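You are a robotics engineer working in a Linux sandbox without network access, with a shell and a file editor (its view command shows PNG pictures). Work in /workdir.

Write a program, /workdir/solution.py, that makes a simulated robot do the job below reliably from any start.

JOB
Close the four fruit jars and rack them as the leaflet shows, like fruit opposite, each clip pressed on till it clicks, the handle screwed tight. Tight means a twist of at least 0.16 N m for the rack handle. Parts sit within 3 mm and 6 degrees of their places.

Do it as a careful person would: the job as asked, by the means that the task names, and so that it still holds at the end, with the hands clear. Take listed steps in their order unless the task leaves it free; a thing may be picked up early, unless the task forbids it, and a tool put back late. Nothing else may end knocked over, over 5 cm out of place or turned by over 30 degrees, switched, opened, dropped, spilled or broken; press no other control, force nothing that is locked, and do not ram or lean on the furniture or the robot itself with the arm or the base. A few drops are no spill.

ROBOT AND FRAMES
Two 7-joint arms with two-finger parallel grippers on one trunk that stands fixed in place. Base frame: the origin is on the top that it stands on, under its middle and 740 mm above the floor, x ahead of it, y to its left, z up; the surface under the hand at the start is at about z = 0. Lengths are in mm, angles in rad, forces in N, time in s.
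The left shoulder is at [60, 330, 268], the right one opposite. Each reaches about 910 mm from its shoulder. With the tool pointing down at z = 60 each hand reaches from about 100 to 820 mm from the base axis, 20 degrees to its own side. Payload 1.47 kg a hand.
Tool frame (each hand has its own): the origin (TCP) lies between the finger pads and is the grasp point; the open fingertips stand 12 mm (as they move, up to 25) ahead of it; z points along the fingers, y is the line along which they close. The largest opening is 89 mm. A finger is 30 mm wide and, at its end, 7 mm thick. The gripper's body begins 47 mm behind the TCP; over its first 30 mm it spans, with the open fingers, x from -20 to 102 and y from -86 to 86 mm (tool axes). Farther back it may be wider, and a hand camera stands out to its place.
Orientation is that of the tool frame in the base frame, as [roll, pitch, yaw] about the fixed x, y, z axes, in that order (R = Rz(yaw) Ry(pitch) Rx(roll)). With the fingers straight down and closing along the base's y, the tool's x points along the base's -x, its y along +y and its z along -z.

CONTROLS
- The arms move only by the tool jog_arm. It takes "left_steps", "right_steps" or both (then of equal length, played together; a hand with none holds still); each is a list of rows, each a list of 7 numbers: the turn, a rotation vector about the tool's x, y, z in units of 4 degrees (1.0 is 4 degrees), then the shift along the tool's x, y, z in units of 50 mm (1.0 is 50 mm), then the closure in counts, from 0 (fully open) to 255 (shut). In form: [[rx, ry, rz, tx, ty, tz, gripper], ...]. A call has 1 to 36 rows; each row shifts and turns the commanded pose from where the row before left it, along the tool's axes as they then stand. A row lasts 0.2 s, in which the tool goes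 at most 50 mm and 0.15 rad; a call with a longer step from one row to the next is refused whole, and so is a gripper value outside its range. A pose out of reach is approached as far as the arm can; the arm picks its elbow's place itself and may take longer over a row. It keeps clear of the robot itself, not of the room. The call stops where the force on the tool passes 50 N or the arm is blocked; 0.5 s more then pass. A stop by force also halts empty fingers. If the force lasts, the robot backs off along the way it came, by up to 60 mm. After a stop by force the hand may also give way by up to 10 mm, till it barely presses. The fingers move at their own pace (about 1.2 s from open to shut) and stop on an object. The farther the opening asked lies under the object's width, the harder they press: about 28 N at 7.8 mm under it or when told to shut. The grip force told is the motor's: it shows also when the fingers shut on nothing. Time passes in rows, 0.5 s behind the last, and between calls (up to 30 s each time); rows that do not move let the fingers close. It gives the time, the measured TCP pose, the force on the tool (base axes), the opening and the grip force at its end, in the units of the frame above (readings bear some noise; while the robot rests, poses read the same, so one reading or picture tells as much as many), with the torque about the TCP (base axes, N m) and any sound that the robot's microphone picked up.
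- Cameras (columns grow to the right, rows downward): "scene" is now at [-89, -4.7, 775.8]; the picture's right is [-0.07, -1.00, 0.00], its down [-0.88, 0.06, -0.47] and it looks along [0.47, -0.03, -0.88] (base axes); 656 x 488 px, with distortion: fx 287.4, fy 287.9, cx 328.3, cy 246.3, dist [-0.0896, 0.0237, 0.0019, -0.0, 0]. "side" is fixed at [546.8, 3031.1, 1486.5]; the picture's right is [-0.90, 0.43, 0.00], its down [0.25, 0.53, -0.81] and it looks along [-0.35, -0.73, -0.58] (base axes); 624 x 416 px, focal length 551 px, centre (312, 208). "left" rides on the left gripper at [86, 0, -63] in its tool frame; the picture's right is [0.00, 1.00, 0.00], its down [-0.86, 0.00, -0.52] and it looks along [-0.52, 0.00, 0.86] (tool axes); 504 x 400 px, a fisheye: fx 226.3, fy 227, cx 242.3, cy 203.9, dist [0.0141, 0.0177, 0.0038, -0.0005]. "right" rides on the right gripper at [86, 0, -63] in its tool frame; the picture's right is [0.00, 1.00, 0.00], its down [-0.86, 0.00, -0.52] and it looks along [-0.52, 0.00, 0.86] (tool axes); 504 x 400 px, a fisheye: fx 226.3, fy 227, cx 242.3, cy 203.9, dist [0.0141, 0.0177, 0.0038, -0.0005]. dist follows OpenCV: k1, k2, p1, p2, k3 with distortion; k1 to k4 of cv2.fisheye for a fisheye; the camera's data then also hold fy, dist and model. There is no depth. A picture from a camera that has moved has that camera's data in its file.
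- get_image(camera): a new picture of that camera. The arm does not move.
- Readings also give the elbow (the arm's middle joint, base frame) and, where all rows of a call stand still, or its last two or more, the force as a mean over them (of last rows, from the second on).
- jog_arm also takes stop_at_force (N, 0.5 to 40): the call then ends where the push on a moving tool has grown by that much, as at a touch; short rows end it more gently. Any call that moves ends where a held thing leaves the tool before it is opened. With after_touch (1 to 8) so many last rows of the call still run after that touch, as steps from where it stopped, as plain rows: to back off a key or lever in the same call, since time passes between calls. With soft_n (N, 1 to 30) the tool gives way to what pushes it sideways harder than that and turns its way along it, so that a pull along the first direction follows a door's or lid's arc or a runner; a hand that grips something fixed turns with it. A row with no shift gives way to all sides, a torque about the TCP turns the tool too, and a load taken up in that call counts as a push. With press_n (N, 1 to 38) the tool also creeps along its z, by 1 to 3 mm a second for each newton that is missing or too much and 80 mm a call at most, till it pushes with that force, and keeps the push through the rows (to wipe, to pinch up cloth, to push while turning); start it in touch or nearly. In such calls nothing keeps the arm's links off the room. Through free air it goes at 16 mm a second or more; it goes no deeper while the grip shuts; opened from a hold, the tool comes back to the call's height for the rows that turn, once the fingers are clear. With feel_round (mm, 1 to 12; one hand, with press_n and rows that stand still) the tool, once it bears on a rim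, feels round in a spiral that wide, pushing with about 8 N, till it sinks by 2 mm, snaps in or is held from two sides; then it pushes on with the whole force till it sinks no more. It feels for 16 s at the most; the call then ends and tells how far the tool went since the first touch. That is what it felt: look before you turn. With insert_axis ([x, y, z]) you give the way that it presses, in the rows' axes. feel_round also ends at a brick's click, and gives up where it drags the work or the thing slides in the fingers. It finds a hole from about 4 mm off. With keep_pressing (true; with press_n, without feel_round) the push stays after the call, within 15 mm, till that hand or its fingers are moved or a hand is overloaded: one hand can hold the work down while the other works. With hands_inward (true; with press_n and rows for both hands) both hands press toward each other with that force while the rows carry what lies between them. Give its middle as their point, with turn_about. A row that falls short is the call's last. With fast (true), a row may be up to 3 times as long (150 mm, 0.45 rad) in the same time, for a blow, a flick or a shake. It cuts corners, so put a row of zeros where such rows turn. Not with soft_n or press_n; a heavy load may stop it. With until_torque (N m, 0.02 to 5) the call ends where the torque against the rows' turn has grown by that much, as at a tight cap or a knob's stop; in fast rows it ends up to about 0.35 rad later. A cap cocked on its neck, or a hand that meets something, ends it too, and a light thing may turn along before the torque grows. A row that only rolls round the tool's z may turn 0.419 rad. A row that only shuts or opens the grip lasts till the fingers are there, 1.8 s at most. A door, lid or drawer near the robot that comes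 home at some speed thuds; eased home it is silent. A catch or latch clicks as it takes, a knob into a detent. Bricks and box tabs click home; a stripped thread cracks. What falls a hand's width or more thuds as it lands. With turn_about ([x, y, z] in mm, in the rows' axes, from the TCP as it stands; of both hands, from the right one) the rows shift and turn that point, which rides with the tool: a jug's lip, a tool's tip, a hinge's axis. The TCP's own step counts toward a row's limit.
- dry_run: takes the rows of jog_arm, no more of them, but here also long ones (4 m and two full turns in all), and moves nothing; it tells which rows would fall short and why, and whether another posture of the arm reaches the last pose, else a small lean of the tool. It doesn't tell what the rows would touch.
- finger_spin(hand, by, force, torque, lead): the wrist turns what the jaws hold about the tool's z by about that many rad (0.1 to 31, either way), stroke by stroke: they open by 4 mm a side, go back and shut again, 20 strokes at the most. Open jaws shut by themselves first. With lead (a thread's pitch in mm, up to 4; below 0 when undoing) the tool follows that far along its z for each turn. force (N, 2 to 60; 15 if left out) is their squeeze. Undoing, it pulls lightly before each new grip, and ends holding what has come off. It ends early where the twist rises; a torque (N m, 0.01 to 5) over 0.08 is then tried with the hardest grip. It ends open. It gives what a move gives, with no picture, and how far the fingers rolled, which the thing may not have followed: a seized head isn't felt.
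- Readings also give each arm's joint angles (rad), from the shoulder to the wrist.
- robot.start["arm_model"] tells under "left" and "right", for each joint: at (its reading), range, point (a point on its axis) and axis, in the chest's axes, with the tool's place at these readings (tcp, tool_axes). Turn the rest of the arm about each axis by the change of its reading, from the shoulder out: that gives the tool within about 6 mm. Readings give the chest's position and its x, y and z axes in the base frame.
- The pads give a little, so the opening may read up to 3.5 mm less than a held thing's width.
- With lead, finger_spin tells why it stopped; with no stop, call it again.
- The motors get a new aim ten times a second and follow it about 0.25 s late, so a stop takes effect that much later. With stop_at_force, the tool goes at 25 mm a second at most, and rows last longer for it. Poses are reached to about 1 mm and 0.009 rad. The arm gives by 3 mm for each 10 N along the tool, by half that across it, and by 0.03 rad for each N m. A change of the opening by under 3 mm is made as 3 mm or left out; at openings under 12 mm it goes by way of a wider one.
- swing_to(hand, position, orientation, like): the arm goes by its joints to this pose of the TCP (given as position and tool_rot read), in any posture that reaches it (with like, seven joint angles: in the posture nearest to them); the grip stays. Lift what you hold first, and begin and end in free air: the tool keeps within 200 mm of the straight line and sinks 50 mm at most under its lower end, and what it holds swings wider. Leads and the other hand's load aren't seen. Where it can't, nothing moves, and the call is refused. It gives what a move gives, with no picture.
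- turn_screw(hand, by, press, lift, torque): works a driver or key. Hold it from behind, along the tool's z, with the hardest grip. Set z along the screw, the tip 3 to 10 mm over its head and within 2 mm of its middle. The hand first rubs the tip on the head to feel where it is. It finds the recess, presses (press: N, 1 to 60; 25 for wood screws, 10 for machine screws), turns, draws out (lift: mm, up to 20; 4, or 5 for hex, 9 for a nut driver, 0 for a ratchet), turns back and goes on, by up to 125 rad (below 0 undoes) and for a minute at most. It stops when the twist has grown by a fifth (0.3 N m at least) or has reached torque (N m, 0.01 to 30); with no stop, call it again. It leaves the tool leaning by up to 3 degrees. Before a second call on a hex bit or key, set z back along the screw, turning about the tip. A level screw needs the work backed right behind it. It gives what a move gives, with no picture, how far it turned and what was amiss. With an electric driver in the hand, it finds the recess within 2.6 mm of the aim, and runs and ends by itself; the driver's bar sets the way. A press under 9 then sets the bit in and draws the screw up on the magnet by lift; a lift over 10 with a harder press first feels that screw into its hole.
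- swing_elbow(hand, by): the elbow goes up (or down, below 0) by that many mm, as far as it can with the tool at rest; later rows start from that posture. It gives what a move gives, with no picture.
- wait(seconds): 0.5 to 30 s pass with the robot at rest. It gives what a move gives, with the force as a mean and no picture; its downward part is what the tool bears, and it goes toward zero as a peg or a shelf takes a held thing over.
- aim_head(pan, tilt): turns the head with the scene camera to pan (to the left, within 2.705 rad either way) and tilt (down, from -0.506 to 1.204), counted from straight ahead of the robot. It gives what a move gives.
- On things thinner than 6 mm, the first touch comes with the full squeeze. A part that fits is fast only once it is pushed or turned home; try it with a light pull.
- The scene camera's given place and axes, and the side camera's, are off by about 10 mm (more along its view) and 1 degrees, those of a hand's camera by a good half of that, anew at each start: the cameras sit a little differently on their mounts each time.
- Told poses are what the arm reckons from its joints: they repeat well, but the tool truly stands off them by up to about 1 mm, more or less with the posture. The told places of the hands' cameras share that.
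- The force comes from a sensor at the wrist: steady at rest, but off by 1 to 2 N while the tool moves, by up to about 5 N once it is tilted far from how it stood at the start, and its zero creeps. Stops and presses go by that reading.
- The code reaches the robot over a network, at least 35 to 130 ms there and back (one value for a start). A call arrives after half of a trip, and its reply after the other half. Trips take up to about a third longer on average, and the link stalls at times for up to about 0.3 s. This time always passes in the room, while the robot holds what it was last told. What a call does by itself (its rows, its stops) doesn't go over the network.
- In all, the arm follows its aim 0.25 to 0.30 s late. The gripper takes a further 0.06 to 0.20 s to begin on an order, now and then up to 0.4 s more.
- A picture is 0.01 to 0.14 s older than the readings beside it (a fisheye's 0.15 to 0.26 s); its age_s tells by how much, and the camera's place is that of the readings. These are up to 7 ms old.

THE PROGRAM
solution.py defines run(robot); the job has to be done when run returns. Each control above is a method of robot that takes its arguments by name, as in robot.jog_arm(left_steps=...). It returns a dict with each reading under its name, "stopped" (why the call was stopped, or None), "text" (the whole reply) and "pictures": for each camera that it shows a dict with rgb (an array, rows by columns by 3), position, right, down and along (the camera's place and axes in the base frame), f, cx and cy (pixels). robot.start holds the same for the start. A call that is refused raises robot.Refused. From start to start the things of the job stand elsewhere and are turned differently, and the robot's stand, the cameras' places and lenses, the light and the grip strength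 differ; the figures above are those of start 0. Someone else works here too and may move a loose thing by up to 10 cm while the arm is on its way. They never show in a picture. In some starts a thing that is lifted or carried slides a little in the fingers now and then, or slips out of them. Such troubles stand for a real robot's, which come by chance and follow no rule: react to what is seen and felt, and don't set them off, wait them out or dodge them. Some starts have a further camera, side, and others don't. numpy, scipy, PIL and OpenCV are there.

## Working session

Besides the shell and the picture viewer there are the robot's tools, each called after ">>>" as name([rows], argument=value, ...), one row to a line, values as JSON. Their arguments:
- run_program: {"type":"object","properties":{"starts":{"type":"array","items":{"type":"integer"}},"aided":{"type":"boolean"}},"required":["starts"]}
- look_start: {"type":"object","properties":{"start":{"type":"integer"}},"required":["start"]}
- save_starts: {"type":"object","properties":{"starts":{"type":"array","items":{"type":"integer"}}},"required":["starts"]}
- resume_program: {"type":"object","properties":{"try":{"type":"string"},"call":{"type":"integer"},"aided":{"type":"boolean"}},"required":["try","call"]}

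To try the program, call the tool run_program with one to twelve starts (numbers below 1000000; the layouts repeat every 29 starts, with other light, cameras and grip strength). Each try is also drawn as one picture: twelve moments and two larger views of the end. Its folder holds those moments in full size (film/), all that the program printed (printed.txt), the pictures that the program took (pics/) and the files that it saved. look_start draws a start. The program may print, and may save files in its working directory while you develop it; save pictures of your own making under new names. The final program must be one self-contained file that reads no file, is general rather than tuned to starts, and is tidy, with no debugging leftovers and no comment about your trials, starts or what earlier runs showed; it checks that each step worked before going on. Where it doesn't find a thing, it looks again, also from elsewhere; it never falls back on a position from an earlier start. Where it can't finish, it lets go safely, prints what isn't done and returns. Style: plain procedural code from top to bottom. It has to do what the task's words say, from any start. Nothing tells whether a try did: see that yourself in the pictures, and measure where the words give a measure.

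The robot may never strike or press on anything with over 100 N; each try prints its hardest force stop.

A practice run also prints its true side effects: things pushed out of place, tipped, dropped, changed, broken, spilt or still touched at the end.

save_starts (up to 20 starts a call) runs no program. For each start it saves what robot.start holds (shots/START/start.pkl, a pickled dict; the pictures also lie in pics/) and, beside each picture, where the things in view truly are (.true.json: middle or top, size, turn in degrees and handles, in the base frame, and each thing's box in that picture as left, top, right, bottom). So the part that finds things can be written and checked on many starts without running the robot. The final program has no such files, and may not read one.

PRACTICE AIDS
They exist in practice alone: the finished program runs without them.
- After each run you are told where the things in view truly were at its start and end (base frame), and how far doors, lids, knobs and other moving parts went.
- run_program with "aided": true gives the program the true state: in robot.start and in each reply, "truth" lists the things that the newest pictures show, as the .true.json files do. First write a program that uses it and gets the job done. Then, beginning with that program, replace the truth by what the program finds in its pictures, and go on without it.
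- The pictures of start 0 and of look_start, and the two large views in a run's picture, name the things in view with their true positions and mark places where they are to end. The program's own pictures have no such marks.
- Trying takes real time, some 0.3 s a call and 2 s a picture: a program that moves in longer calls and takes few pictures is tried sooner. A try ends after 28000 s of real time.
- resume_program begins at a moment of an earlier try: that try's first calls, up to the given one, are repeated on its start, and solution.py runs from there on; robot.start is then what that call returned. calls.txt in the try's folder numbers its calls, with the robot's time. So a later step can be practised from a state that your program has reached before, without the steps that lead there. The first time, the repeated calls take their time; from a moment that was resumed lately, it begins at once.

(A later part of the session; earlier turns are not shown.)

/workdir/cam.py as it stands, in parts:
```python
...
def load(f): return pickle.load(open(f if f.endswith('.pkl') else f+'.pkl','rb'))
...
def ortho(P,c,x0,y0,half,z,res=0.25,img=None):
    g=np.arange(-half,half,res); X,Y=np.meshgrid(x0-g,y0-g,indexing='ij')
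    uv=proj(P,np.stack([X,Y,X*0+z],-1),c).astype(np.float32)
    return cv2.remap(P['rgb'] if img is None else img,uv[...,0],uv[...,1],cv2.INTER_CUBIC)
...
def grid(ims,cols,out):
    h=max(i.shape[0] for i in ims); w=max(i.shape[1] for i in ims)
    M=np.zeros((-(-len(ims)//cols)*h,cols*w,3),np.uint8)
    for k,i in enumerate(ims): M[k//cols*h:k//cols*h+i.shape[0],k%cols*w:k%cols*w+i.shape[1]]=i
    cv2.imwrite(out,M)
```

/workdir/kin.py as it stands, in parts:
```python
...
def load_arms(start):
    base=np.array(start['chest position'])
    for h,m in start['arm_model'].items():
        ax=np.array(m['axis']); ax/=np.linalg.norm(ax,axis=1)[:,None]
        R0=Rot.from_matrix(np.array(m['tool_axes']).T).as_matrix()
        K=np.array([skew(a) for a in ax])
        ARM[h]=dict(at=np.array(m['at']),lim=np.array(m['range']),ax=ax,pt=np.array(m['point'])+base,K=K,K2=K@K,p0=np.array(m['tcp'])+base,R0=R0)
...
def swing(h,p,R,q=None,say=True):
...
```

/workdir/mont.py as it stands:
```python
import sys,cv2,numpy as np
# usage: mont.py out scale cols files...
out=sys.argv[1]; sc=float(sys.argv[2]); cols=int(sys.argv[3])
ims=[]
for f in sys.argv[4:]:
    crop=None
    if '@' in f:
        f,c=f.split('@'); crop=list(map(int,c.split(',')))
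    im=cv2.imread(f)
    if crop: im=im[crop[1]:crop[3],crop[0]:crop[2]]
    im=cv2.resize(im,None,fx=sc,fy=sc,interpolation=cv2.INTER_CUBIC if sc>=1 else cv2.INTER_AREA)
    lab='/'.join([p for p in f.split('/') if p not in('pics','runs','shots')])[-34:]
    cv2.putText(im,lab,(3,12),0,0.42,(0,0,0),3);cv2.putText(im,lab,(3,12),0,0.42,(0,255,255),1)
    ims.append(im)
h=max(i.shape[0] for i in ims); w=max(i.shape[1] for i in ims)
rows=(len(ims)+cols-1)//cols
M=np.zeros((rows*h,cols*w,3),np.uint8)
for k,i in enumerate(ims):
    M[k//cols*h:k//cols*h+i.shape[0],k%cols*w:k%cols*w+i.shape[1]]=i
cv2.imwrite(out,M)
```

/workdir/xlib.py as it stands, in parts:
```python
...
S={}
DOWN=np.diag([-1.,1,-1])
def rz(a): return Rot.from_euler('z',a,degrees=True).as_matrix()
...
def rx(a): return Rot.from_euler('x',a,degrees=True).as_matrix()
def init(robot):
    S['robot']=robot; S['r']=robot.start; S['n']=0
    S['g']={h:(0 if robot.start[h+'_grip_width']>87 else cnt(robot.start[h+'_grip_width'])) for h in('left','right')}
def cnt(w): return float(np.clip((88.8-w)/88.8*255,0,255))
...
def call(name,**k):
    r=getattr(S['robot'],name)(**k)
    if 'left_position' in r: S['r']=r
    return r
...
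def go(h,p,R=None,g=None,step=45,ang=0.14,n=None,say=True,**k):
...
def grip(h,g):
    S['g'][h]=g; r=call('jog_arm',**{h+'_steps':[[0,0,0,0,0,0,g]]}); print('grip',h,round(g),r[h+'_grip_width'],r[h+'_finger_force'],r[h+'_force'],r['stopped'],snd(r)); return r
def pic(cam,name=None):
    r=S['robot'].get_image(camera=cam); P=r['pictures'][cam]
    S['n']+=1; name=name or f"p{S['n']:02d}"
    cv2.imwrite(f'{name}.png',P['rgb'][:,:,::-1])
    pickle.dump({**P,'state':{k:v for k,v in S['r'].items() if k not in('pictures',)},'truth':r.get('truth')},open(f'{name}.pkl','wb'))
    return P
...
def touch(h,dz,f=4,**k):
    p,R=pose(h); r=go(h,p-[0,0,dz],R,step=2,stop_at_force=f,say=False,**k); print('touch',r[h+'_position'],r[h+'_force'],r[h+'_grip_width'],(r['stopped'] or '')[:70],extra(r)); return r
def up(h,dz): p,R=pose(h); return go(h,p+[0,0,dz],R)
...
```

>>> resume_program(try="runs/006_start0", call=63, aided=true)

```text
start 0: the program ran to its end; ended at 122 s after 28 calls; force stops 0; side effects: none; picture: runs/008_start0/film.png
truly, at the start (base frame, mm): preserving rack middle [414.0, -76.0, 15.0], turned -93.0 degrees; cherry jar middle [229.0, -4.0, 35.0], turned 7.0 degrees; rubber ring middle [319.0, -286.0, 18.0], turned -89.0 degrees; glass lid middle [245.0, 129.0, 7.0], turned 82.0 degrees; yellow plum jar middle [141.0, -62.0, 35.0], turned -44.0 degrees; rubber ring middle [321.0, -376.0, 18.0], turned -89.0 degrees; glass lid middle [281.0, 316.0, 7.0], turned -94.0 degrees; cherry jar middle [424.0, 327.0, 35.0], turned -137.0 degrees; rubber ring middle [409.0, -284.0, 18.0], turned -89.0 degrees; glass lid middle [368.0, 116.0, 7.0], turned 90.0 degrees; yellow plum jar middle [147.0, 145.0, 35.0], turned 39.0 degrees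; rubber ring middle [411.0, -374.0, 18.0], turned -89.0 degrees; glass lid middle [390.0, 220.0, 7.0], turned -173.0 degrees; spring clip middle [598.0, -358.0, 8.0], turned 96.0 degrees; spring clip middle [504.0, -257.0, 8.0], turned -68.0 degrees; spring clip middle [426.0, -494.0, 8.0], turned -141.0 degrees
truly, at the end (base frame, mm): preserving rack middle [414.0, -76.0, 15.0], turned -93.0 degrees; cherry jar middle [374.0, -31.0, 43.0], turned 7.0 degrees; rubber ring middle [319.0, -285.0, 18.0], turned -90.0 degrees; glass lid middle [245.0, 129.0, 7.0], turned 82.0 degrees; yellow plum jar middle [141.0, -62.0, 35.0], turned -44.0 degrees; rubber ring middle [321.0, -375.0, 18.0], turned -89.0 degrees; glass lid middle [281.0, 316.0, 7.0], turned -94.0 degrees; cherry jar middle [424.0, 327.0, 35.0], turned -137.0 degrees; rubber ring middle [409.0, -283.0, 18.0], turned -89.0 degrees; glass lid middle [368.0, 116.0, 7.0], turned 90.0 degrees; yellow plum jar middle [147.0, 145.0, 35.0], turned 39.0 degrees; rubber ring middle [411.0, -373.0, 18.0], turned -89.0 degrees; glass lid middle [390.0, 220.0, 7.0], turned -173.0 degrees; spring clip middle [598.0, -358.0, 8.0], turned 96.0 degrees; spring clip middle [504.0, -257.0, 8.0], turned -68.0 degrees; spring clip middle [426.0, -494.0, 8.0], turned -141.0 degrees
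go right -> [ 318. -287.   32.] err [1.4 0.3 0.3] rot [-0.   -0.11 -0.  ] F [-0.5, 0.0, 0.2] w 75.1 ff 0.0 stop None []
grip right 88 58.0 0.0 [-0.6, -0.1, 0.2] None []
grip right 98 52.4 0.3 [-0.6, -0.1, 0.1] None []
grip right 107 52.0 0.6 [-0.6, -0.1, 0.2] None []
   ring [319.0, -287.0, 18.0] 0 -90.0 [57.0, 57.0, 3.0] 52.0 0.6
go right -> [ 319.2 -286.8   42.1] err [-0.6 -0.2  0.3] rot [0. 0. 0.] F [-0.2, 0.3, -0.2] w 52.4 ff 1.5 stop None []
   ring [318.0, -287.0, 24.0] 0 -90.0 [57.0, 57.0, 3.0] 52.4 1.5
   ring [318.0, -287.0, 18.0] 0 -90.0 [57.0, 57.0, 3.0] 51.2 0.1
   ring [318.0, -287.0, 18.0] 0 -90.0 [57.0, 57.0, 3.0] 51.2 0.0
   ring [318.0, -287.0, 18.0] 0 -90.0 [57.0, 57.0, 3.0] 51.2 0.0
   ring [318.0, -287.0, 18.0] 0 -90.0 [57.0, 57.0, 3.0] 51.2 0.0
go right -> [ 328. -287.   42.] err [ 0.2 -0.4 -0.6] rot [0. 0. 0.] F [-0.5, 0.1, 0.0] w 51.2 ff 0.1 stop None []
   ring [319.0, -287.0, 18.0] 0 -90.0 [57.0, 57.0, 3.0] 51.2 0.1
go right -> [ 318. -287.   42.] err [0.1 0.1 0.3] rot [ 0.01 -0.11  0.  ] F [0.0, 0.0, 0.2] w 51.2 ff 0.0 stop None []
   ring [319.0, -287.0, 18.0] 0 -90.0 [57.0, 57.0, 3.0] 51.2 0.0
grip right 117 48.5 0.0 [0.0, 0.1, 0.2] None []
   ring [319.0, -287.0, 18.0] 0 -90.0 [57.0, 57.0, 3.0] 48.5 0.0
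   ring [319.0, -287.0, 18.0] 0 -90.0 [57.0, 57.0, 3.0] 48.5 0.1
grip right 127 44.4 0.1 [0.1, 0.1, 0.2] None []
   ring [319.0, -287.0, 18.0] 0 -90.0 [57.0, 57.0, 3.0] 44.4 0.1
   ring [319.0, -287.0, 18.0] 0 -90.0 [57.0, 57.0, 3.0] 44.4 0.0
grip right 137 41.1 0.0 [0.2, 0.2, 0.3] None []
   ring [318.0, -287.0, 18.0] 0 -90.0 [57.0, 57.0, 3.0] 41.1 0.0
   ring [318.0, -287.0, 18.0] 0 -90.0 [57.0, 57.0, 3.0] 41.1 0.0
grip right 147 37.6 0.4 [0.1, -0.3, 1.3] None []
   ring [319.0, -287.0, 18.0] 0 -90.0 [57.0, 57.0, 3.0] 37.6 0.4
   ring [318.0, -287.0, 18.0] 0 -90.0 [57.0, 57.0, 3.0] 37.6 0.6
grip right 165 31.3 0.2 [-0.8, -0.5, 3.8] None []
   ring [319.0, -285.0, 18.0] 0 -90.0 [57.0, 57.0, 3.0] 31.3 0.2
   ring [319.0, -285.0, 18.0] 0 -90.0 [57.0, 57.0, 3.0] 31.3 0.1
go right -> [ 318. -287.   32.] err [ 0.5 -0.4 10.2] rot [-0.23  0.    0.  ] F [-11.5, -3.0, 31.8] w 33.2 ff 5.0 stop None []
grip right 40 74.8 0.0 [-0.4, 0.1, 0.0] None []
   ring [319.0, -285.0, 18.0] 0 -90.0 [57.0, 57.0, 3.0] 74.8 0.0
```

```bash
cd /workdir; R=runs/008_start0; cat $R/printed.txt |cut -c1-120; python3 mont.py v/a.png 1.5 5 $R/g{117,127,137,147,165}.png@140,170,370,370
```

```text
go right -> [ 318. -287.   32.] err [1.4 0.3 0.3] rot [-0.   -0.11 -0.  ] F [-0.5, 0.0, 0.2] w 75.1 ff 0.0 stop None []
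grip right 88 58.0 0.0 [-0.6, -0.1, 0.2] None []
grip right 98 52.4 0.3 [-0.6, -0.1, 0.1] None []
grip right 107 52.0 0.6 [-0.6, -0.1, 0.2] None []
   ring [319.0, -287.0, 18.0] 0 -90.0 [57.0, 57.0, 3.0] 52.0 0.6
go right -> [ 319.2 -286.8   42.1] err [-0.6 -0.2  0.3] rot [0. 0. 0.] F [-0.2, 0.3, -0.2] w 52.4 ff 1.5 stop None []
   ring [318.0, -287.0, 24.0] 0 -90.0 [57.0, 57.0, 3.0] 52.4 1.5
   ring [318.0, -287.0, 18.0] 0 -90.0 [57.0, 57.0, 3.0] 51.2 0.1
   ring [318.0, -287.0, 18.0] 0 -90.0 [57.0, 57.0, 3.0] 51.2 0.0
   ring [318.0, -287.0, 18.0] 0 -90.0 [57.0, 57.0, 3.0] 51.2 0.0
   ring [318.0, -287.0, 18.0] 0 -90.0 [57.0, 57.0, 3.0] 51.2 0.0
go right -> [ 328. -287.   42.] err [ 0.2 -0.4 -0.6] rot [0. 0. 0.] F [-0.5, 0.1, 0.0] w 51.2 ff 0.1 stop None []
   ring [319.0, -287.0, 18.0] 0 -90.0 [57.0, 57.0, 3.0] 51.2 0.1
go right -> [ 318. -287.   42.] err [0.1 0.1 0.3] rot [ 0.01 -0.11  0.  ] F [0.0, 0.0, 0.2] w 51.2 ff 0.0 stop None []
   ring [319.0, -287.0, 18.0] 0 -90.0 [57.0, 57.0, 3.0] 51.2 0.0
grip right 117 48.5 0.0 [0.0, 0.1, 0.2] None []
   ring [319.0, -287.0, 18.0] 0 -90.0 [57.0, 57.0, 3.0] 48.5 0.0
   ring [319.0, -287.0, 18.0] 0 -90.0 [57.0, 57.0, 3.0] 48.5 0.1
grip right 127 44.4 0.1 [0.1, 0.1, 0.2] None []
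   ring [319.0, -287.0, 18.0] 0 -90.0 [57.0, 57.0, 3.0] 44.4 0.1
   ring [319.0, -287.0, 18.0] 0 -90.0 [57.0, 57.0, 3.0] 44.4 0.0
grip right 137 41.1 0.0 [0.2, 0.2, 0.3] None []
   ring [318.0, -287.0, 18.0] 0 -90.0 [57.0, 57.0, 3.0] 41.1 0.0
   ring [318.0, -287.0, 18.0] 0 -90.0 [57.0, 57.0, 3.0] 41.1 0.0
grip right 147 37.6 0.4 [0.1, -0.3, 1.3] None []
   ring [319.0, -287.0, 18.0] 0 -90.0 [57.0, 57.0, 3.0] 37.6 0.4
   ring [318.0, -287.0, 18.0] 0 -90.0 [57.0, 57.0, 3.0] 37.6 0.6
grip right 165 31.3 0.2 [-0.8, -0.5, 3.8] None []
   ring [319.0, -285.0, 18.0] 0 -90.0 [57.0, 57.0, 3.0] 31.3 0.2
   ring [319.0, -285.0, 18.0] 0 -90.0 [57.0, 57.0, 3.0] 31.3 0.1
go right -> [ 318. -287.   32.] err [ 0.5 -0.4 10.2] rot [-0.23  0.    0.  ] F [-11.5, -3.0, 31.8] w 33.2 ff 5.0 stop No
grip right 40 74.8 0.0 [-0.4, 0.1, 0.0] None []
   ring [319.0, -285.0, 18.0] 0 -90.0 [57.0, 57.0, 3.0] 74.8 0.0
```

View /workdir/v/a.png

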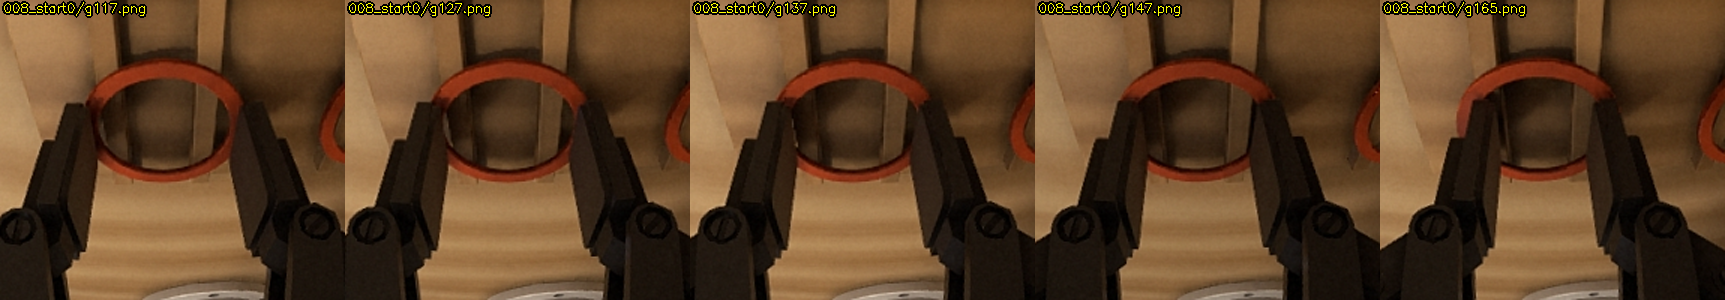

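```bash
cd /workdir; cat > x4.py <<'E'
def ring(i=2):
    t=S['r']['truth'][i]; print('   ring',t['centre'],t['tilt'],t['yaw'],S['r']['right_grip_width'],S['r']['right_finger_force'],S['r']['right_position'])
def run(robot):
    init(robot); load_arms(robot.start); h='right'
    O=np.array([-1,-1,0])
    for w in(47,43,39):
        go(h,O+[319,-286,33],g=40,say=False); grip(h,cnt(w)); ring(); pic(h,f'w{w}')
        go(h,O+[319,-286,48],say=False); ring()
        for k in range(2): call('wait',seconds=3); ring()
        grip(h,40); ring(); call('wait',seconds=1); ring()
    go(h,O+[319,-286,60],g=cnt(26),say=False)
    go(h,O+[409,-284+23,60],say=False); touch(h,30,3); up(h,.6); grip(h,255); ring(8); pic(h,'wall0'); up(h,20); ring(8)
    for k in range(2): call('wait',seconds=3); ring(8)
    pic(h,'wall1')
E
cat xlib.py kin.py x4.py > solution.py
```

```text
(no output)
```

>>> resume_program(try="runs/006_start0", call=63, aided=true)

```text
start 0: the program ran to its end; ended at 144 s after 34 calls; force stops 0; side effects: canning ring2 is still touched; picture: runs/009_start0/film.png
truly, at the start (base frame, mm): preserving rack middle [414.0, -76.0, 15.0], turned -93.0 degrees; cherry jar middle [229.0, -4.0, 35.0], turned 7.0 degrees; rubber ring middle [319.0, -286.0, 18.0], turned -89.0 degrees; glass lid middle [245.0, 129.0, 7.0], turned 82.0 degrees; yellow plum jar middle [141.0, -62.0, 35.0], turned -44.0 degrees; rubber ring middle [321.0, -376.0, 18.0], turned -89.0 degrees; glass lid middle [281.0, 316.0, 7.0], turned -94.0 degrees; cherry jar middle [424.0, 327.0, 35.0], turned -137.0 degrees; rubber ring middle [409.0, -284.0, 18.0], turned -89.0 degrees; glass lid middle [368.0, 116.0, 7.0], turned 90.0 degrees; yellow plum jar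 middle [147.0, 145.0, 35.0], turned 39.0 degrees; rubber ring middle [411.0, -374.0, 18.0], turned -89.0 degrees; glass lid middle [390.0, 220.0, 7.0], turned -173.0 degrees; spring clip middle [598.0, -358.0, 8.0], turned 96.0 degrees; spring clip middle [504.0, -257.0, 8.0], turned -68.0 degrees; spring clip middle [426.0, -494.0, 8.0], turned -141.0 degrees
truly, at the end (base frame, mm): preserving rack middle [414.0, -76.0, 15.0], turned -93.0 degrees; cherry jar middle [374.0, -31.0, 43.0], turned 7.0 degrees; rubber ring middle [317.0, -278.0, 18.0], turned -91.0 degrees; glass lid middle [245.0, 129.0, 7.0], turned 82.0 degrees; yellow plum jar middle [141.0, -62.0, 35.0], turned -44.0 degrees; rubber ring middle [318.0, -369.0, 18.0], turned -90.0 degrees; glass lid middle [281.0, 316.0, 7.0], turned -94.0 degrees; cherry jar middle [424.0, 327.0, 35.0], turned -137.0 degrees; rubber ring middle [410.0, -286.0, 38.0], turned -84.0 degrees; glass lid middle [368.0, 116.0, 7.0], turned 90.0 degrees; yellow plum jar middle [147.0, 145.0, 35.0], turned 39.0 degrees; rubber ring middle [407.0, -368.0, 18.0], turned -89.0 degrees; glass lid middle [390.0, 220.0, 7.0], turned -173.0 degrees; spring clip middle [598.0, -358.0, 8.0], turned 96.0 degrees; spring clip middle [504.0, -257.0, 8.0], turned -68.0 degrees; spring clip middle [426.0, -494.0, 8.0], turned -141.0 degrees
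grip right 120 47.6 0.6 [-0.3, -0.1, 0.4] None []
   ring [319.0, -287.0, 18.0] 0 -90.0 47.6 0.6 [319.3, -286.7, 33.5]
   ring [317.0, -287.0, 27.0] 0 -90.0 47.9 0.4 [317.5, -286.9, 47.8]
   ring [317.0, -287.0, 18.0] 0 -90.0 47.3 0.2 [317.8, -286.8, 47.7]
   ring [317.0, -287.0, 18.0] 0 -90.0 47.3 0.1 [317.8, -286.8, 47.7]
grip right 40 75.1 0.2 [-0.3, -0.1, 0.1] None []
   ring [317.0, -287.0, 18.0] 0 -90.0 75.1 0.2 [317.7, -286.8, 47.7]
   ring [317.0, -287.0, 18.0] 0 -90.0 75.1 0.0 [317.8, -286.8, 47.7]
grip right 132 44.0 1.0 [-0.3, 0.2, 0.3] None []
   ring [317.0, -288.0, 18.0] 0 -90.0 44.0 1.0 [317.6, -287.7, 33.1]
   ring [317.0, -287.0, 26.0] 1 -90.0 44.0 1.7 [317.7, -286.8, 48.2]
   ring [317.0, -286.0, 18.0] 0 -90.0 43.2 0.0 [318.0, -286.8, 48.1]
   ring [317.0, -286.0, 18.0] 0 -90.0 43.2 0.1 [318.0, -286.8, 48.1]
grip right 40 75.1 0.1 [-0.6, 0.1, 0.1] None []
   ring [317.0, -286.0, 18.0] 0 -90.0 75.1 0.1 [318.0, -286.8, 48.1]
   ring [317.0, -286.0, 18.0] 0 -90.0 75.1 0.1 [318.0, -286.8, 48.1]
grip right 143 40.0 14.3 [-1.6, -0.2, 3.8] None []
   ring [317.0, -287.0, 18.0] 0 -90.0 40.0 14.3 [318.6, -286.8, 33.6]
   ring [316.0, -287.0, 31.0] 4 -91.0 40.0 14.9 [317.2, -287.1, 47.2]
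   ring [316.0, -287.0, 29.0] 3 -91.0 40.0 14.8 [317.4, -287.1, 47.3]
   ring [317.0, -287.0, 28.0] 3 -91.0 40.0 15.1 [317.5, -287.1, 47.4]
grip right 40 74.8 0.1 [-0.3, 0.2, -0.1] None []
   ring [317.0, -285.0, 18.0] 0 -92.0 74.8 0.1 [317.4, -287.1, 47.4]
   ring [317.0, -285.0, 18.0] 0 -92.0 74.8 0.1 [317.4, -287.1, 47.4]
touch [407.7, -261.9, 32.5] [0.0, 0.1, 0.0] 26.4 stopped in row 15 (right hand): the force on the tool changed by as mu []
go right -> [ 407.7 -261.9   33.1] err [ 0.1  0.  -0.6] rot [-0.   -0.11  0.06] F [0.1, 0.1, 0.2] w 26.4 ff 0.0 stop None []
grip right 255 10.4 27.9 [-0.1, -0.8, 0.1] None []
   ring [409.0, -286.0, 18.0] 0 -84.0 10.4 27.9 [408.1, -261.7, 32.7]
go right -> [ 408.1 -261.7   52.7] err [ 0.  -0.2  0.2] rot [0. 0. 0.] F [-0.3, 0.2, 0.2] w 10.4 ff 28.1 stop None []
   ring [409.0, -286.0, 38.0] 0 -84.0 10.4 28.1 [408.1, -261.9, 52.9]
   ring [410.0, -286.0, 38.0] 0 -84.0 10.4 27.9 [408.4, -261.9, 52.8]
   ring [410.0, -286.0, 38.0] 0 -84.0 10.4 27.9 [408.4, -261.9, 52.8]
```

```bash
cd /workdir; R=runs/009_start0; python3 mont.py v/a.png 1.5 5 $R/{w47,w43,w39,wall0,wall1}.png@140,170,370,370
```

```text
(no output)
```

View /workdir/v/a.png

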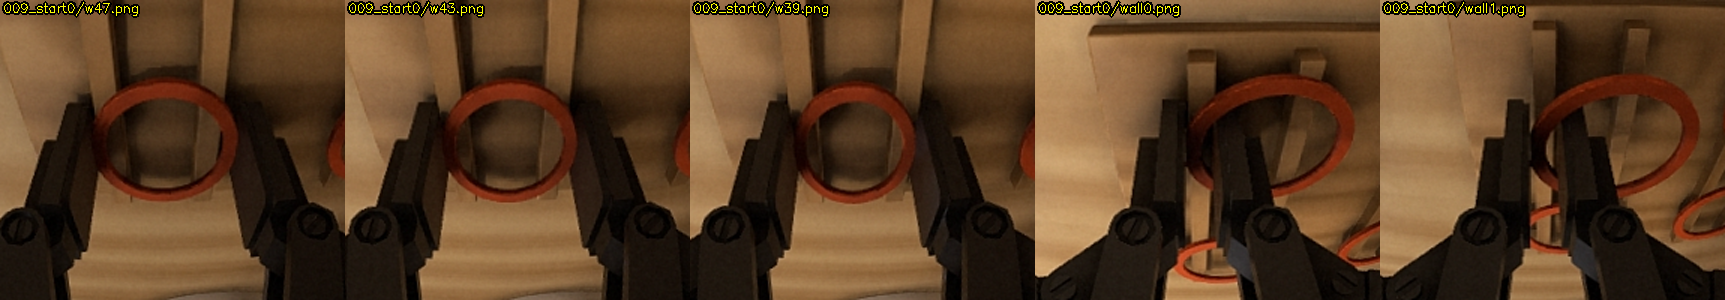

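```bash
cd /workdir
cat > x4.py <<'E'
def ring(i=2):
    t=S['r']['truth'][i]; print('   ring',t['centre'],t['tilt'],t['foot_top_z'],S['r']['right_grip_width'],S['r']['right_finger_force'],S['r']['right_position'])
def run(robot):
    init(robot); load_arms(robot.start); h='right'
    O=np.array([-1,-1,0]); Rr=rz(180)@DOWN
    for i,src,dst,top,mode,err in((2,[319,-286,0],[374,-31,0],77,'out',[2,0,0]),(8,[409,-284,0],[141,-62,0],69,'wall',[1.5,0,0]),(5,[321,-376,0],[147,145,0],69,'wall',[0,0,0])):
        src=O+src; dst=O+dst+err
        if mode=='out':
            swing(h,src+[0,0,100],Rr,say=False); go(h,src+[0,0,37],g=40,say=False); grip(h,255); ring(i); go(h,src+[0,0,170],say=False); ring(i)
            swing(h,dst+[0,0,170],Rr,say=False); ring(i); go(h,dst+[0,0,top+30],say=False); ring(i); touch(h,10,2); up(h,1); pic(h,f'a{i}'); grip(h,cnt(50)); ring(i); pic(h,f'b{i}'); touch(h,8,2); ring(i); grip(h,cnt(66)); ring(i); up(h,60)
        else:
            off=np.array([0,23.3,0])
            swing(h,src+off+[0,0,100],Rr,say=False); go(h,src+off+[0,0,46],g=cnt(20),say=False); touch(h,10,2); up(h,.3); grip(h,255); ring(i); go(h,src+off+[0,0,170],say=False); ring(i)
            swing(h,[300,-120,200],Rr,say=False); swing(h,dst+off+[0,0,170],Rr,say=False); go(h,dst+off+[0,0,top+30],say=False); ring(i); touch(h,10,2); ring(i); pic(h,f'a{i}'); grip(h,cnt(17)); ring(i); pic(h,f'b{i}'); up(h,60)
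        ring(i); pic(h,f'c{i}'); swing(h,[300,-120,200],Rr,say=False)
E
cat xlib.py kin.py x4.py > solution.py
```

```text
(no output)
```

>>> resume_program(try="runs/006_start0", call=63, aided=true)

```text
start 0: the program ran to its end; ended at 142 s after 48 calls; force stops 0; side effects: none; picture: runs/010_start0/film.png
truly, at the start (base frame, mm): preserving rack middle [414.0, -76.0, 15.0], turned -93.0 degrees; cherry jar middle [229.0, -4.0, 35.0], turned 7.0 degrees; rubber ring middle [319.0, -286.0, 18.0], turned -89.0 degrees; glass lid middle [245.0, 129.0, 7.0], turned 82.0 degrees; yellow plum jar middle [141.0, -62.0, 35.0], turned -44.0 degrees; rubber ring middle [321.0, -376.0, 18.0], turned -89.0 degrees; glass lid middle [281.0, 316.0, 7.0], turned -94.0 degrees; cherry jar middle [424.0, 327.0, 35.0], turned -137.0 degrees; rubber ring middle [409.0, -284.0, 18.0], turned -89.0 degrees; glass lid middle [368.0, 116.0, 7.0], turned 90.0 degrees; yellow plum jar middle [147.0, 145.0, 35.0], turned 39.0 degrees; rubber ring middle [411.0, -374.0, 18.0], turned -89.0 degrees; glass lid middle [390.0, 220.0, 7.0], turned -173.0 degrees; spring clip middle [598.0, -358.0, 8.0], turned 96.0 degrees; spring clip middle [504.0, -257.0, 8.0], turned -68.0 degrees; spring clip middle [426.0, -494.0, 8.0], turned -141.0 degrees
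truly, at the end (base frame, mm): preserving rack middle [414.0, -76.0, 15.0], turned -93.0 degrees; cherry jar middle [374.0, -31.0, 43.0], turned 7.0 degrees; rubber ring middle [320.0, -272.0, 18.0], turned -90.0 degrees; glass lid middle [245.0, 129.0, 7.0], turned 82.0 degrees; yellow plum jar middle [141.0, -62.0, 35.0], turned -44.0 degrees; rubber ring middle [322.0, -363.0, 18.0], turned -89.0 degrees; glass lid middle [281.0, 316.0, 7.0], turned -94.0 degrees; cherry jar middle [424.0, 327.0, 35.0], turned -137.0 degrees; rubber ring middle [411.0, -272.0, 18.0], turned -89.0 degrees; glass lid middle [368.0, 116.0, 7.0], turned 90.0 degrees; yellow plum jar middle [147.0, 145.0, 35.0], turned 39.0 degrees; rubber ring middle [412.0, -361.0, 18.0], turned -89.0 degrees; glass lid middle [390.0, 220.0, 7.0], turned -173.0 degrees; spring clip middle [598.0, -358.0, 8.0], turned 96.0 degrees; spring clip middle [504.0, -257.0, 8.0], turned -68.0 degrees; spring clip middle [426.0, -494.0, 8.0], turned -141.0 degrees
, 0.4] 50.3  []
   ring [320.0, -272.0, 18.0] 0 [16.0, 19.0] 50.3 0.0 [374.9, -31.0, 92.9]
grip right 65 66.5 0.1 [-0.3, 0.1, 0.3] None []
   ring [320.0, -272.0, 18.0] 0 [16.0, 19.0] 66.5 0.1 [374.8, -31.0, 92.8]
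go right -> [374.8 -31.  152.8] err [-0.2 -0.4  0.2] rot [-0.   -0.11 -0.  ] F [-0.3, 0.1, 0.1] w 66.5 ff 0.1 stop None []
   ring [320.0, -272.0, 18.0] 0 [16.0, 19.0] 66.5 0.1 [374.6, -31.4, 153.0]
touch [407.8, -261.3, 43.4] [-0.4, 0.4, 0.5] 19.6 stopped in row 3 (right hand): the force on the tool changed by as muc []
go right -> [ 407.8 -261.3   43.7] err [ 0.   0.1 -0.3] rot [-0.   -0.06  0.  ] F [-0.4, 0.4, 0.4] w 19.6 ff 0.0 stop None []
grip right 255 0.0 22.5 [-0.5, 0.2, 0.0] None []
   ring [411.0, -271.0, 18.0] 0 [16.0, 19.0] 0.0 22.5 [407.9, -261.9, 43.4]
   ring [411.0, -271.0, 18.0] 0 [16.0, 19.0] 0.0 22.9 [407.3, -261.6, 170.2]
   ring [411.0, -271.0, 18.0] 0 [16.0, 19.0] 0.0 22.7 [141.4, -39.4, 99.6]
touch [141.5, -39.6, 92.7] [-0.2, -0.1, 0.9] 0.0 stopped in row 5 (right hand): the force on the tool changed by as muc []
   ring [411.0, -271.0, 18.0] 0 [16.0, 19.0] 0.0 22.0 [141.5, -39.6, 92.7]
grip right 206 16.8 0.0 [-0.2, 1.3, 2.3] None []
   ring [411.0, -271.0, 18.0] 0 [16.0, 19.0] 16.8 0.0 [141.6, -39.2, 93.4]
go right -> [141.6 -39.2 153.4] err [ 0.  -0.6 -0.9] rot [-0.13 -0.    0.  ] F [-0.3, 0.1, -0.3] w 16.8 ff 0.1 stop None []
   ring [411.0, -271.0, 18.0] 0 [16.0, 19.0] 16.8 0.1 [141.6, -39.8, 152.5]
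touch [320.2, -353.6, 43.5] [-0.4, 0.4, 0.7] 20.1 stopped in row 3 (right hand): the force on the tool changed by as muc []
go right -> [ 320.2 -353.6   43.8] err [ 0.   0.  -0.3] rot [ 0.   -0.11  0.06] F [-0.4, 0.2, 0.5] w 20.1 ff 0.3 stop None []
grip right 255 0.0 22.2 [-0.6, 0.1, 0.2] None []
   ring [322.0, -363.0, 18.0] 0 [16.0, 19.0] 0.0 22.2 [320.1, -353.6, 43.4]
   ring [322.0, -363.0, 18.0] 0 [16.0, 19.0] 0.0 22.6 [319.2, -353.8, 170.5]
   ring [322.0, -363.0, 18.0] 0 [16.0, 19.0] 0.0 22.2 [146.5, 166.9, 99.5]
touch [146.2, 166.7, 92.5] [-0.5, 0.4, 0.7] 0.0 stopped in row 5 (right hand): the force on the tool changed by as muc []
   ring [322.0, -363.0, 18.0] 0 [16.0, 19.0] 0.0 22.6 [146.2, 166.7, 92.5]
grip right 206 16.8 0.0 [-0.7, 1.3, 2.5] None []
   ring [322.0, -363.0, 18.0] 0 [16.0, 19.0] 16.8 0.0 [146.4, 167.0, 93.4]
go right -> [146.4 167.  153.4] err [ 0.  -0.4 -1.3] rot [0. 0. 0.] F [-0.7, 0.3, 0.1] w 16.8 ff 0.1 stop None []
   ring [322.0, -363.0, 18.0] 0 [16.0, 19.0] 16.8 0.1 [146.4, 166.6, 152.1]
```

```bash
cd /workdir; R=runs/010_start0; python3 mont.py v/a.png 1.5 3 $R/{a2,b2,c2,a8,b8,c8,a5,b5,c5}.png@120,130,400,350
```

```text
(no output)
```

View /workdir/v/a.png

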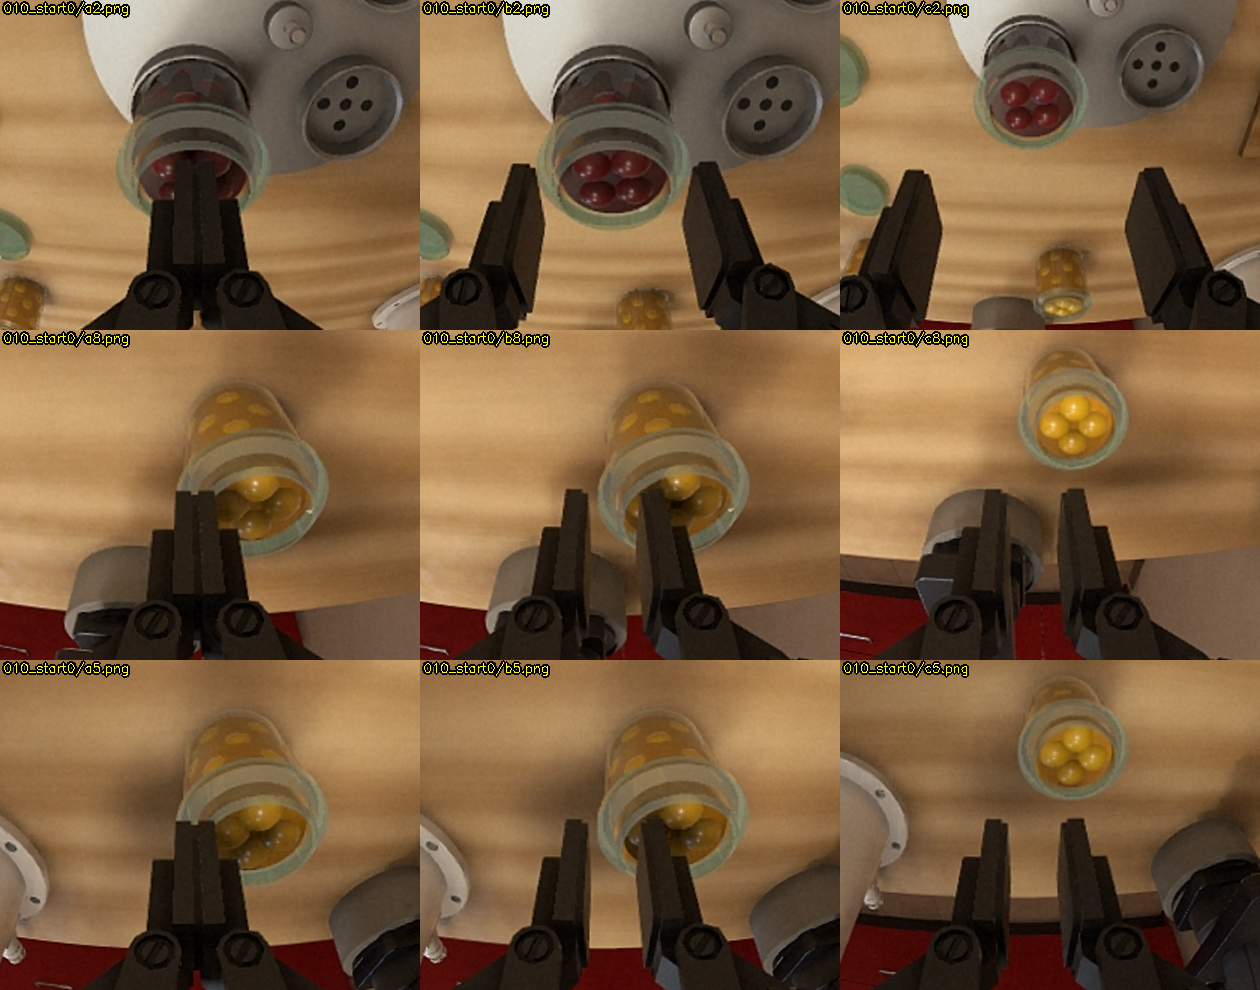

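```bash
cd /workdir; R=runs/010_start0; head -5 $R/printed.txt | cut -c1-200; cat > m2.py <<'E'
from cam import *
c=np.load('c0.npy')
P=load('runs/006_start0/r2'); Q=load('runs/006_start0/r0')
ims=[]
for PP,z in((P,16),(Q,16)):
    im=ortho(PP,c,380,-330,100,z,0.25)[:,:,::-1].copy()
    for k in range(-100,100,10):
        t=int((100-k)/.25); cv2.line(im,(t,0),(t,10),(0,255,255)); cv2.putText(im,str(-330+k),(t-14,22),0,.33,(0,255,255))
    ims.append(im[:420])
grid(ims,2,'v/a.png')
E
python3 m2.py
```

```text
grip right 255 0.0 20.4 [-1.4, -0.1, 2.7] stopped in row 1 (right hand): the held thing left the tool; the commanded pose is now the measured one []
   ring [320.0, -272.0, 18.0] 0 [16.0, 19.0] 0.0 20.4 [318.7, -288.1, 42.9]
   ring [320.0, -272.0, 18.0] 0 [16.0, 19.0] 0.0 19.8 [317.8, -287.3, 169.4]
   ring [320.0, -272.0, 18.0] 0 [16.0, 19.0] 0.0 20.1 [375.6, -33.1, 170.3]
   ring [320.0, -272.0, 18.0] 0 [16.0, 19.0] 0.0 20.3 [375.1, -30.6, 107.7]
```

View /workdir/v/a.png

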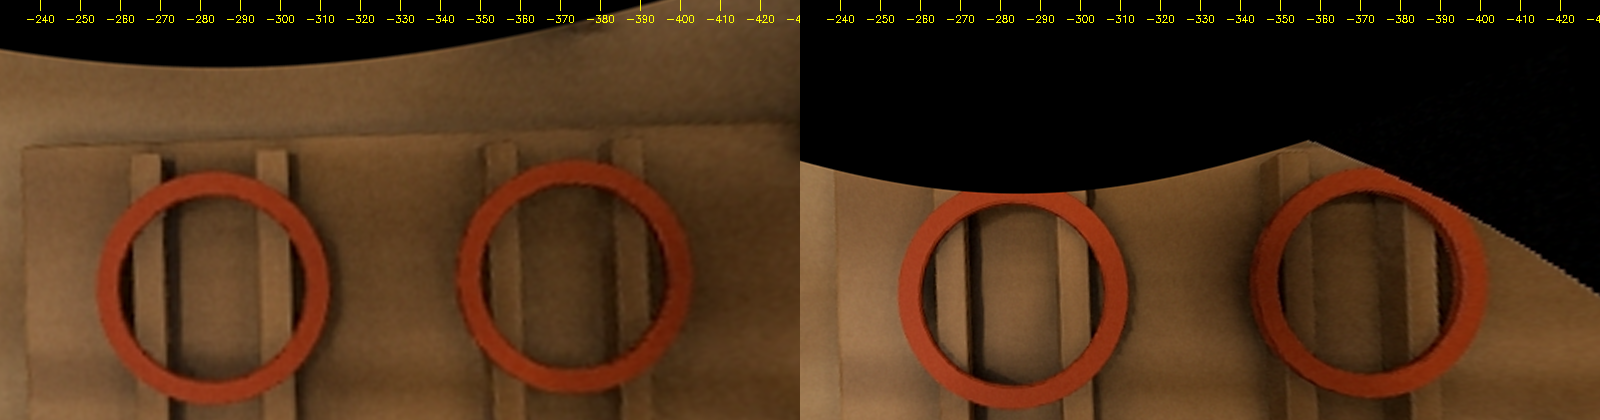

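```bash
cd /workdir
cat > x4.py <<'E'
def ring(i=2):
    t=S['r']['truth'][i]; print('   ring',t['centre'],t['tilt'],t['foot_top_z'],S['r']['right_grip_width'],S['r']['right_finger_force'],S['r']['right_position'])
def run(robot):
    init(robot); load_arms(robot.start); h='right'
    O=np.array([-1,-1,0]); Rr=rz(180)@DOWN
    for i,dst,top,err,tilt in((2,[374,-31,0],77,[0,0,0],0),(8,[141,-62,0],69,[1.5,0,0],0),(5,[147,145,0],69,[1.5,0,0],8)):
        src=O+np.array(S['r']['truth'][i]['centre'])*[1,1,0]; dst=O+dst+err
        off=np.array([0,23.2,0])
        swing(h,src+off+[0,0,100],Rr,say=False); go(h,src+off+[0,0,46],g=cnt(20),say=False); touch(h,10,2); up(h,.3); grip(h,255); ring(i); go(h,src+off+[0,0,170],say=False); ring(i)
        T=rx(tilt); tipoff=T@[0,0,24.7]
        swing(h,[300,-120,200],Rr,say=False); swing(h,dst+off+[0,0,170],T@Rr,say=False); go(h,dst+off+tipoff+[0,0,top+6],say=False); ring(i); touch(h,10,2); ring(i); pic(h,f'a{i}'); grip(h,cnt(17)); ring(i); pic(h,f'b{i}'); up(h,60)
        ring(i); pic(h,f'c{i}'); swing(h,[300,-120,200],Rr,say=False)
E
cat xlib.py kin.py x4.py > solution.py
```

```text
(no output)
```

>>> resume_program(try="runs/006_start0", call=63, aided=true)

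```text
start 0: the program ran to its end; ended at 144 s after 48 calls; force stops 0; side effects: none; picture: runs/011_start0/film.png
truly, at the start (base frame, mm): preserving rack middle [414.0, -76.0, 15.0], turned -93.0 degrees; cherry jar middle [229.0, -4.0, 35.0], turned 7.0 degrees; rubber ring middle [319.0, -286.0, 18.0], turned -89.0 degrees; glass lid middle [245.0, 129.0, 7.0], turned 82.0 degrees; yellow plum jar middle [141.0, -62.0, 35.0], turned -44.0 degrees; rubber ring middle [321.0, -376.0, 18.0], turned -89.0 degrees; glass lid middle [281.0, 316.0, 7.0], turned -94.0 degrees; cherry jar middle [424.0, 327.0, 35.0], turned -137.0 degrees; rubber ring middle [409.0, -284.0, 18.0], turned -89.0 degrees; glass lid middle [368.0, 116.0, 7.0], turned 90.0 degrees; yellow plum jar middle [147.0, 145.0, 35.0], turned 39.0 degrees; rubber ring middle [411.0, -374.0, 18.0], turned -89.0 degrees; glass lid middle [390.0, 220.0, 7.0], turned -173.0 degrees; spring clip middle [598.0, -358.0, 8.0], turned 96.0 degrees; spring clip middle [504.0, -257.0, 8.0], turned -68.0 degrees; spring clip middle [426.0, -494.0, 8.0], turned -141.0 degrees
truly, at the end (base frame, mm): preserving rack middle [414.0, -76.0, 15.0], turned -93.0 degrees; cherry jar middle [374.0, -31.0, 43.0], turned 7.0 degrees; rubber ring middle [374.0, -31.0, 70.0], turned -90.0 degrees; glass lid middle [245.0, 129.0, 7.0], turned 82.0 degrees; yellow plum jar middle [141.0, -62.0, 35.0], turned -44.0 degrees; rubber ring middle [147.0, 145.0, 62.0], turned -95.0 degrees; glass lid middle [281.0, 316.0, 7.0], turned -94.0 degrees; cherry jar middle [424.0, 327.0, 35.0], turned -137.0 degrees; rubber ring middle [142.0, -62.0, 62.0], turned -89.0 degrees; glass lid middle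 [368.0, 116.0, 7.0], turned 90.0 degrees; yellow plum jar middle [147.0, 145.0, 35.0], turned 39.0 degrees; rubber ring middle [410.0, -367.0, 18.0], turned -91.0 degrees; glass lid middle [390.0, 220.0, 7.0], turned -173.0 degrees; spring clip middle [598.0, -358.0, 8.0], turned 96.0 degrees; spring clip middle [504.0, -257.0, 8.0], turned -68.0 degrees; spring clip middle [426.0, -494.0, 8.0], turned -141.0 degrees
 as muc []
   ring [374.0, -32.0, 82.0] 0 [81.0, 84.0] 10.0 27.7 [373.5, -8.6, 101.2]
grip right 206 17.2 0.0 [-0.2, 0.5, 1.1] None []
   ring [374.0, -31.0, 69.0] 0 [68.0, 71.0] 17.2 0.0 [373.5, -8.5, 101.4]
go right -> [373.5  -8.5 161.4] err [-0.5 -0.3 -0.4] rot [ 0.   -0.11 -0.  ] F [-0.5, 0.2, 0.0] w 17.2 ff 0.1 stop None []
   ring [374.0, -31.0, 70.0] 0 [68.0, 71.0] 17.2 0.1 [373.0, -8.8, 161.0]
touch [408.4, -258.0, 39.1] [-0.7, 0.0, 0.1] 20.1 stopped in row 5 (right hand): the force on the tool changed by as muc []
go right -> [ 408.4 -258.    39.4] err [ 0.2 -0.1  0.8] rot [ 0.   -0.11 -0.  ] F [-0.8, 0.1, 0.1] w 20.1 ff 0.1 stop None []
grip right 255 10.4 27.9 [0.8, -0.3, 2.3] None []
   ring [409.0, -281.0, 17.0] 0 [16.0, 19.0] 10.4 27.9 [408.4, -258.0, 40.4]
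   ring [410.0, -282.0, 146.0] 0 [144.0, 148.0] 10.4 27.1 [409.0, -258.4, 168.8]
   ring [141.0, -63.0, 77.0] 0 [76.0, 79.0] 10.4 27.9 [140.4, -40.0, 100.2]
touch [141.3, -39.9, 93.4] [-0.7, -0.3, 0.8] 10.4 stopped in row 5 (right hand): the force on the tool changed by as muc []
   ring [142.0, -63.0, 70.0] 0 [69.0, 72.0] 10.4 27.2 [141.3, -39.9, 93.4]
grip right 206 17.2 0.1 [-0.5, 0.4, 0.6] None []
   ring [142.0, -62.0, 61.0] 0 [60.0, 63.0] 17.2 0.1 [141.4, -39.7, 93.6]
go right -> [141.4 -39.7 153.6] err [-0.3 -0.3 -0.3] rot [ 0.11 -0.11 -0.11] F [-0.4, 0.5, 0.1] w 17.2 ff 0.1 stop None []
   ring [142.0, -62.0, 62.0] 0 [60.0, 63.0] 17.2 0.1 [141.1, -40.0, 153.3]
touch [318.2, -347.6, 39.6] [-0.2, 0.2, 0.0] 20.4 stopped in row 5 (right hand): the force on the tool changed by as muc []
go right -> [ 318.2 -347.6   39.9] err [ 0.   0.1 -0.2] rot [ 0.11 -0.11  0.  ] F [-0.3, 0.1, 0.0] w 20.4 ff 0.2 stop None []
grip right 255 10.4 27.9 [-0.2, -0.6, 2.1] None []
   ring [319.0, -371.0, 18.0] 0 [16.0, 19.0] 10.4 27.9 [318.4, -347.7, 40.3]
   ring [319.0, -371.0, 147.0] 0 [145.0, 148.0] 10.4 28.2 [318.8, -347.6, 169.5]
   ring [148.0, 145.0, 74.0] 8 [68.0, 80.0] 10.4 28.0 [147.6, 164.1, 99.5]
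touch [147.5, 164.1, 95.3] [-0.6, 0.0, 0.1] 10.4 stopped in row 4 (right hand): the force on the tool changed by as muc []
   ring [148.0, 144.0, 70.0] 8 [65.0, 76.0] 10.4 27.3 [147.5, 164.1, 95.3]
grip right 206 16.3 0.0 [-0.6, 0.1, 0.2] None []
   ring [147.0, 145.0, 62.0] 0 [60.0, 63.0] 16.3 0.0 [147.5, 164.1, 95.4]
go right -> [147.5 164.1 155.4] err [0.2 0.5 0.2] rot [0. 0. 0.] F [0.0, 0.8, 0.2] w 16.3 ff 0.1 stop None []
   ring [147.0, 145.0, 62.0] 0 [60.0, 63.0] 16.3 0.1 [147.7, 164.6, 155.6]
```

```bash
cd /workdir; R=runs/011_start0; head -14 $R/printed.txt | cut -c1-130; python3 mont.py v/a.png 1.5 3 $R/{a2,b2,c2,a8,b8,c8,a5,b5,c5}.png@120,130,400,350
```

```text
touch [317.5, -264.3, 36.5] [-0.3, 0.3, 0.0] 20.1  []
go right -> [ 317.5 -264.3   36.8] err [ 0.1  0.1 -0.3] rot [0. 0. 0.] F [-0.4, 0.3, 0.0] w 20.1 ff 0.0 stop None []
grip right 255 10.0 27.9 [-0.1, -0.4, 0.1] None []
   ring [319.0, -288.0, 18.0] 0 [16.0, 19.0] 10.0 27.9 [317.6, -264.3, 36.6]
   ring [318.0, -288.0, 152.0] 0 [150.0, 153.0] 10.0 27.8 [317.7, -264.3, 170.4]
   ring [374.0, -32.0, 90.0] 0 [88.0, 92.0] 10.0 27.5 [373.4, -8.8, 108.6]
touch [373.5, -8.6, 101.2] [0.1, 0.2, 0.9] 10.0 stopped in row 5 (right hand): the force on the tool changed by as muc []
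   ring [374.0, -32.0, 82.0] 0 [81.0, 84.0] 10.0 27.7 [373.5, -8.6, 101.2]
grip right 206 17.2 0.0 [-0.2, 0.5, 1.1] None []
   ring [374.0, -31.0, 69.0] 0 [68.0, 71.0] 17.2 0.0 [373.5, -8.5, 101.4]
go right -> [373.5  -8.5 161.4] err [-0.5 -0.3 -0.4] rot [ 0.   -0.11 -0.  ] F [-0.5, 0.2, 0.0] w 17.2 ff 0.1 stop None []
   ring [374.0, -31.0, 70.0] 0 [68.0, 71.0] 17.2 0.1 [373.0, -8.8, 161.0]
touch [408.4, -258.0, 39.1] [-0.7, 0.0, 0.1] 20.1 stopped in row 5 (right hand): the force on the tool changed by as muc []
go right -> [ 408.4 -258.    39.4] err [ 0.2 -0.1  0.8] rot [ 0.   -0.11 -0.  ] F [-0.8, 0.1, 0.1] w 20.1 ff 0.1 stop None []
```

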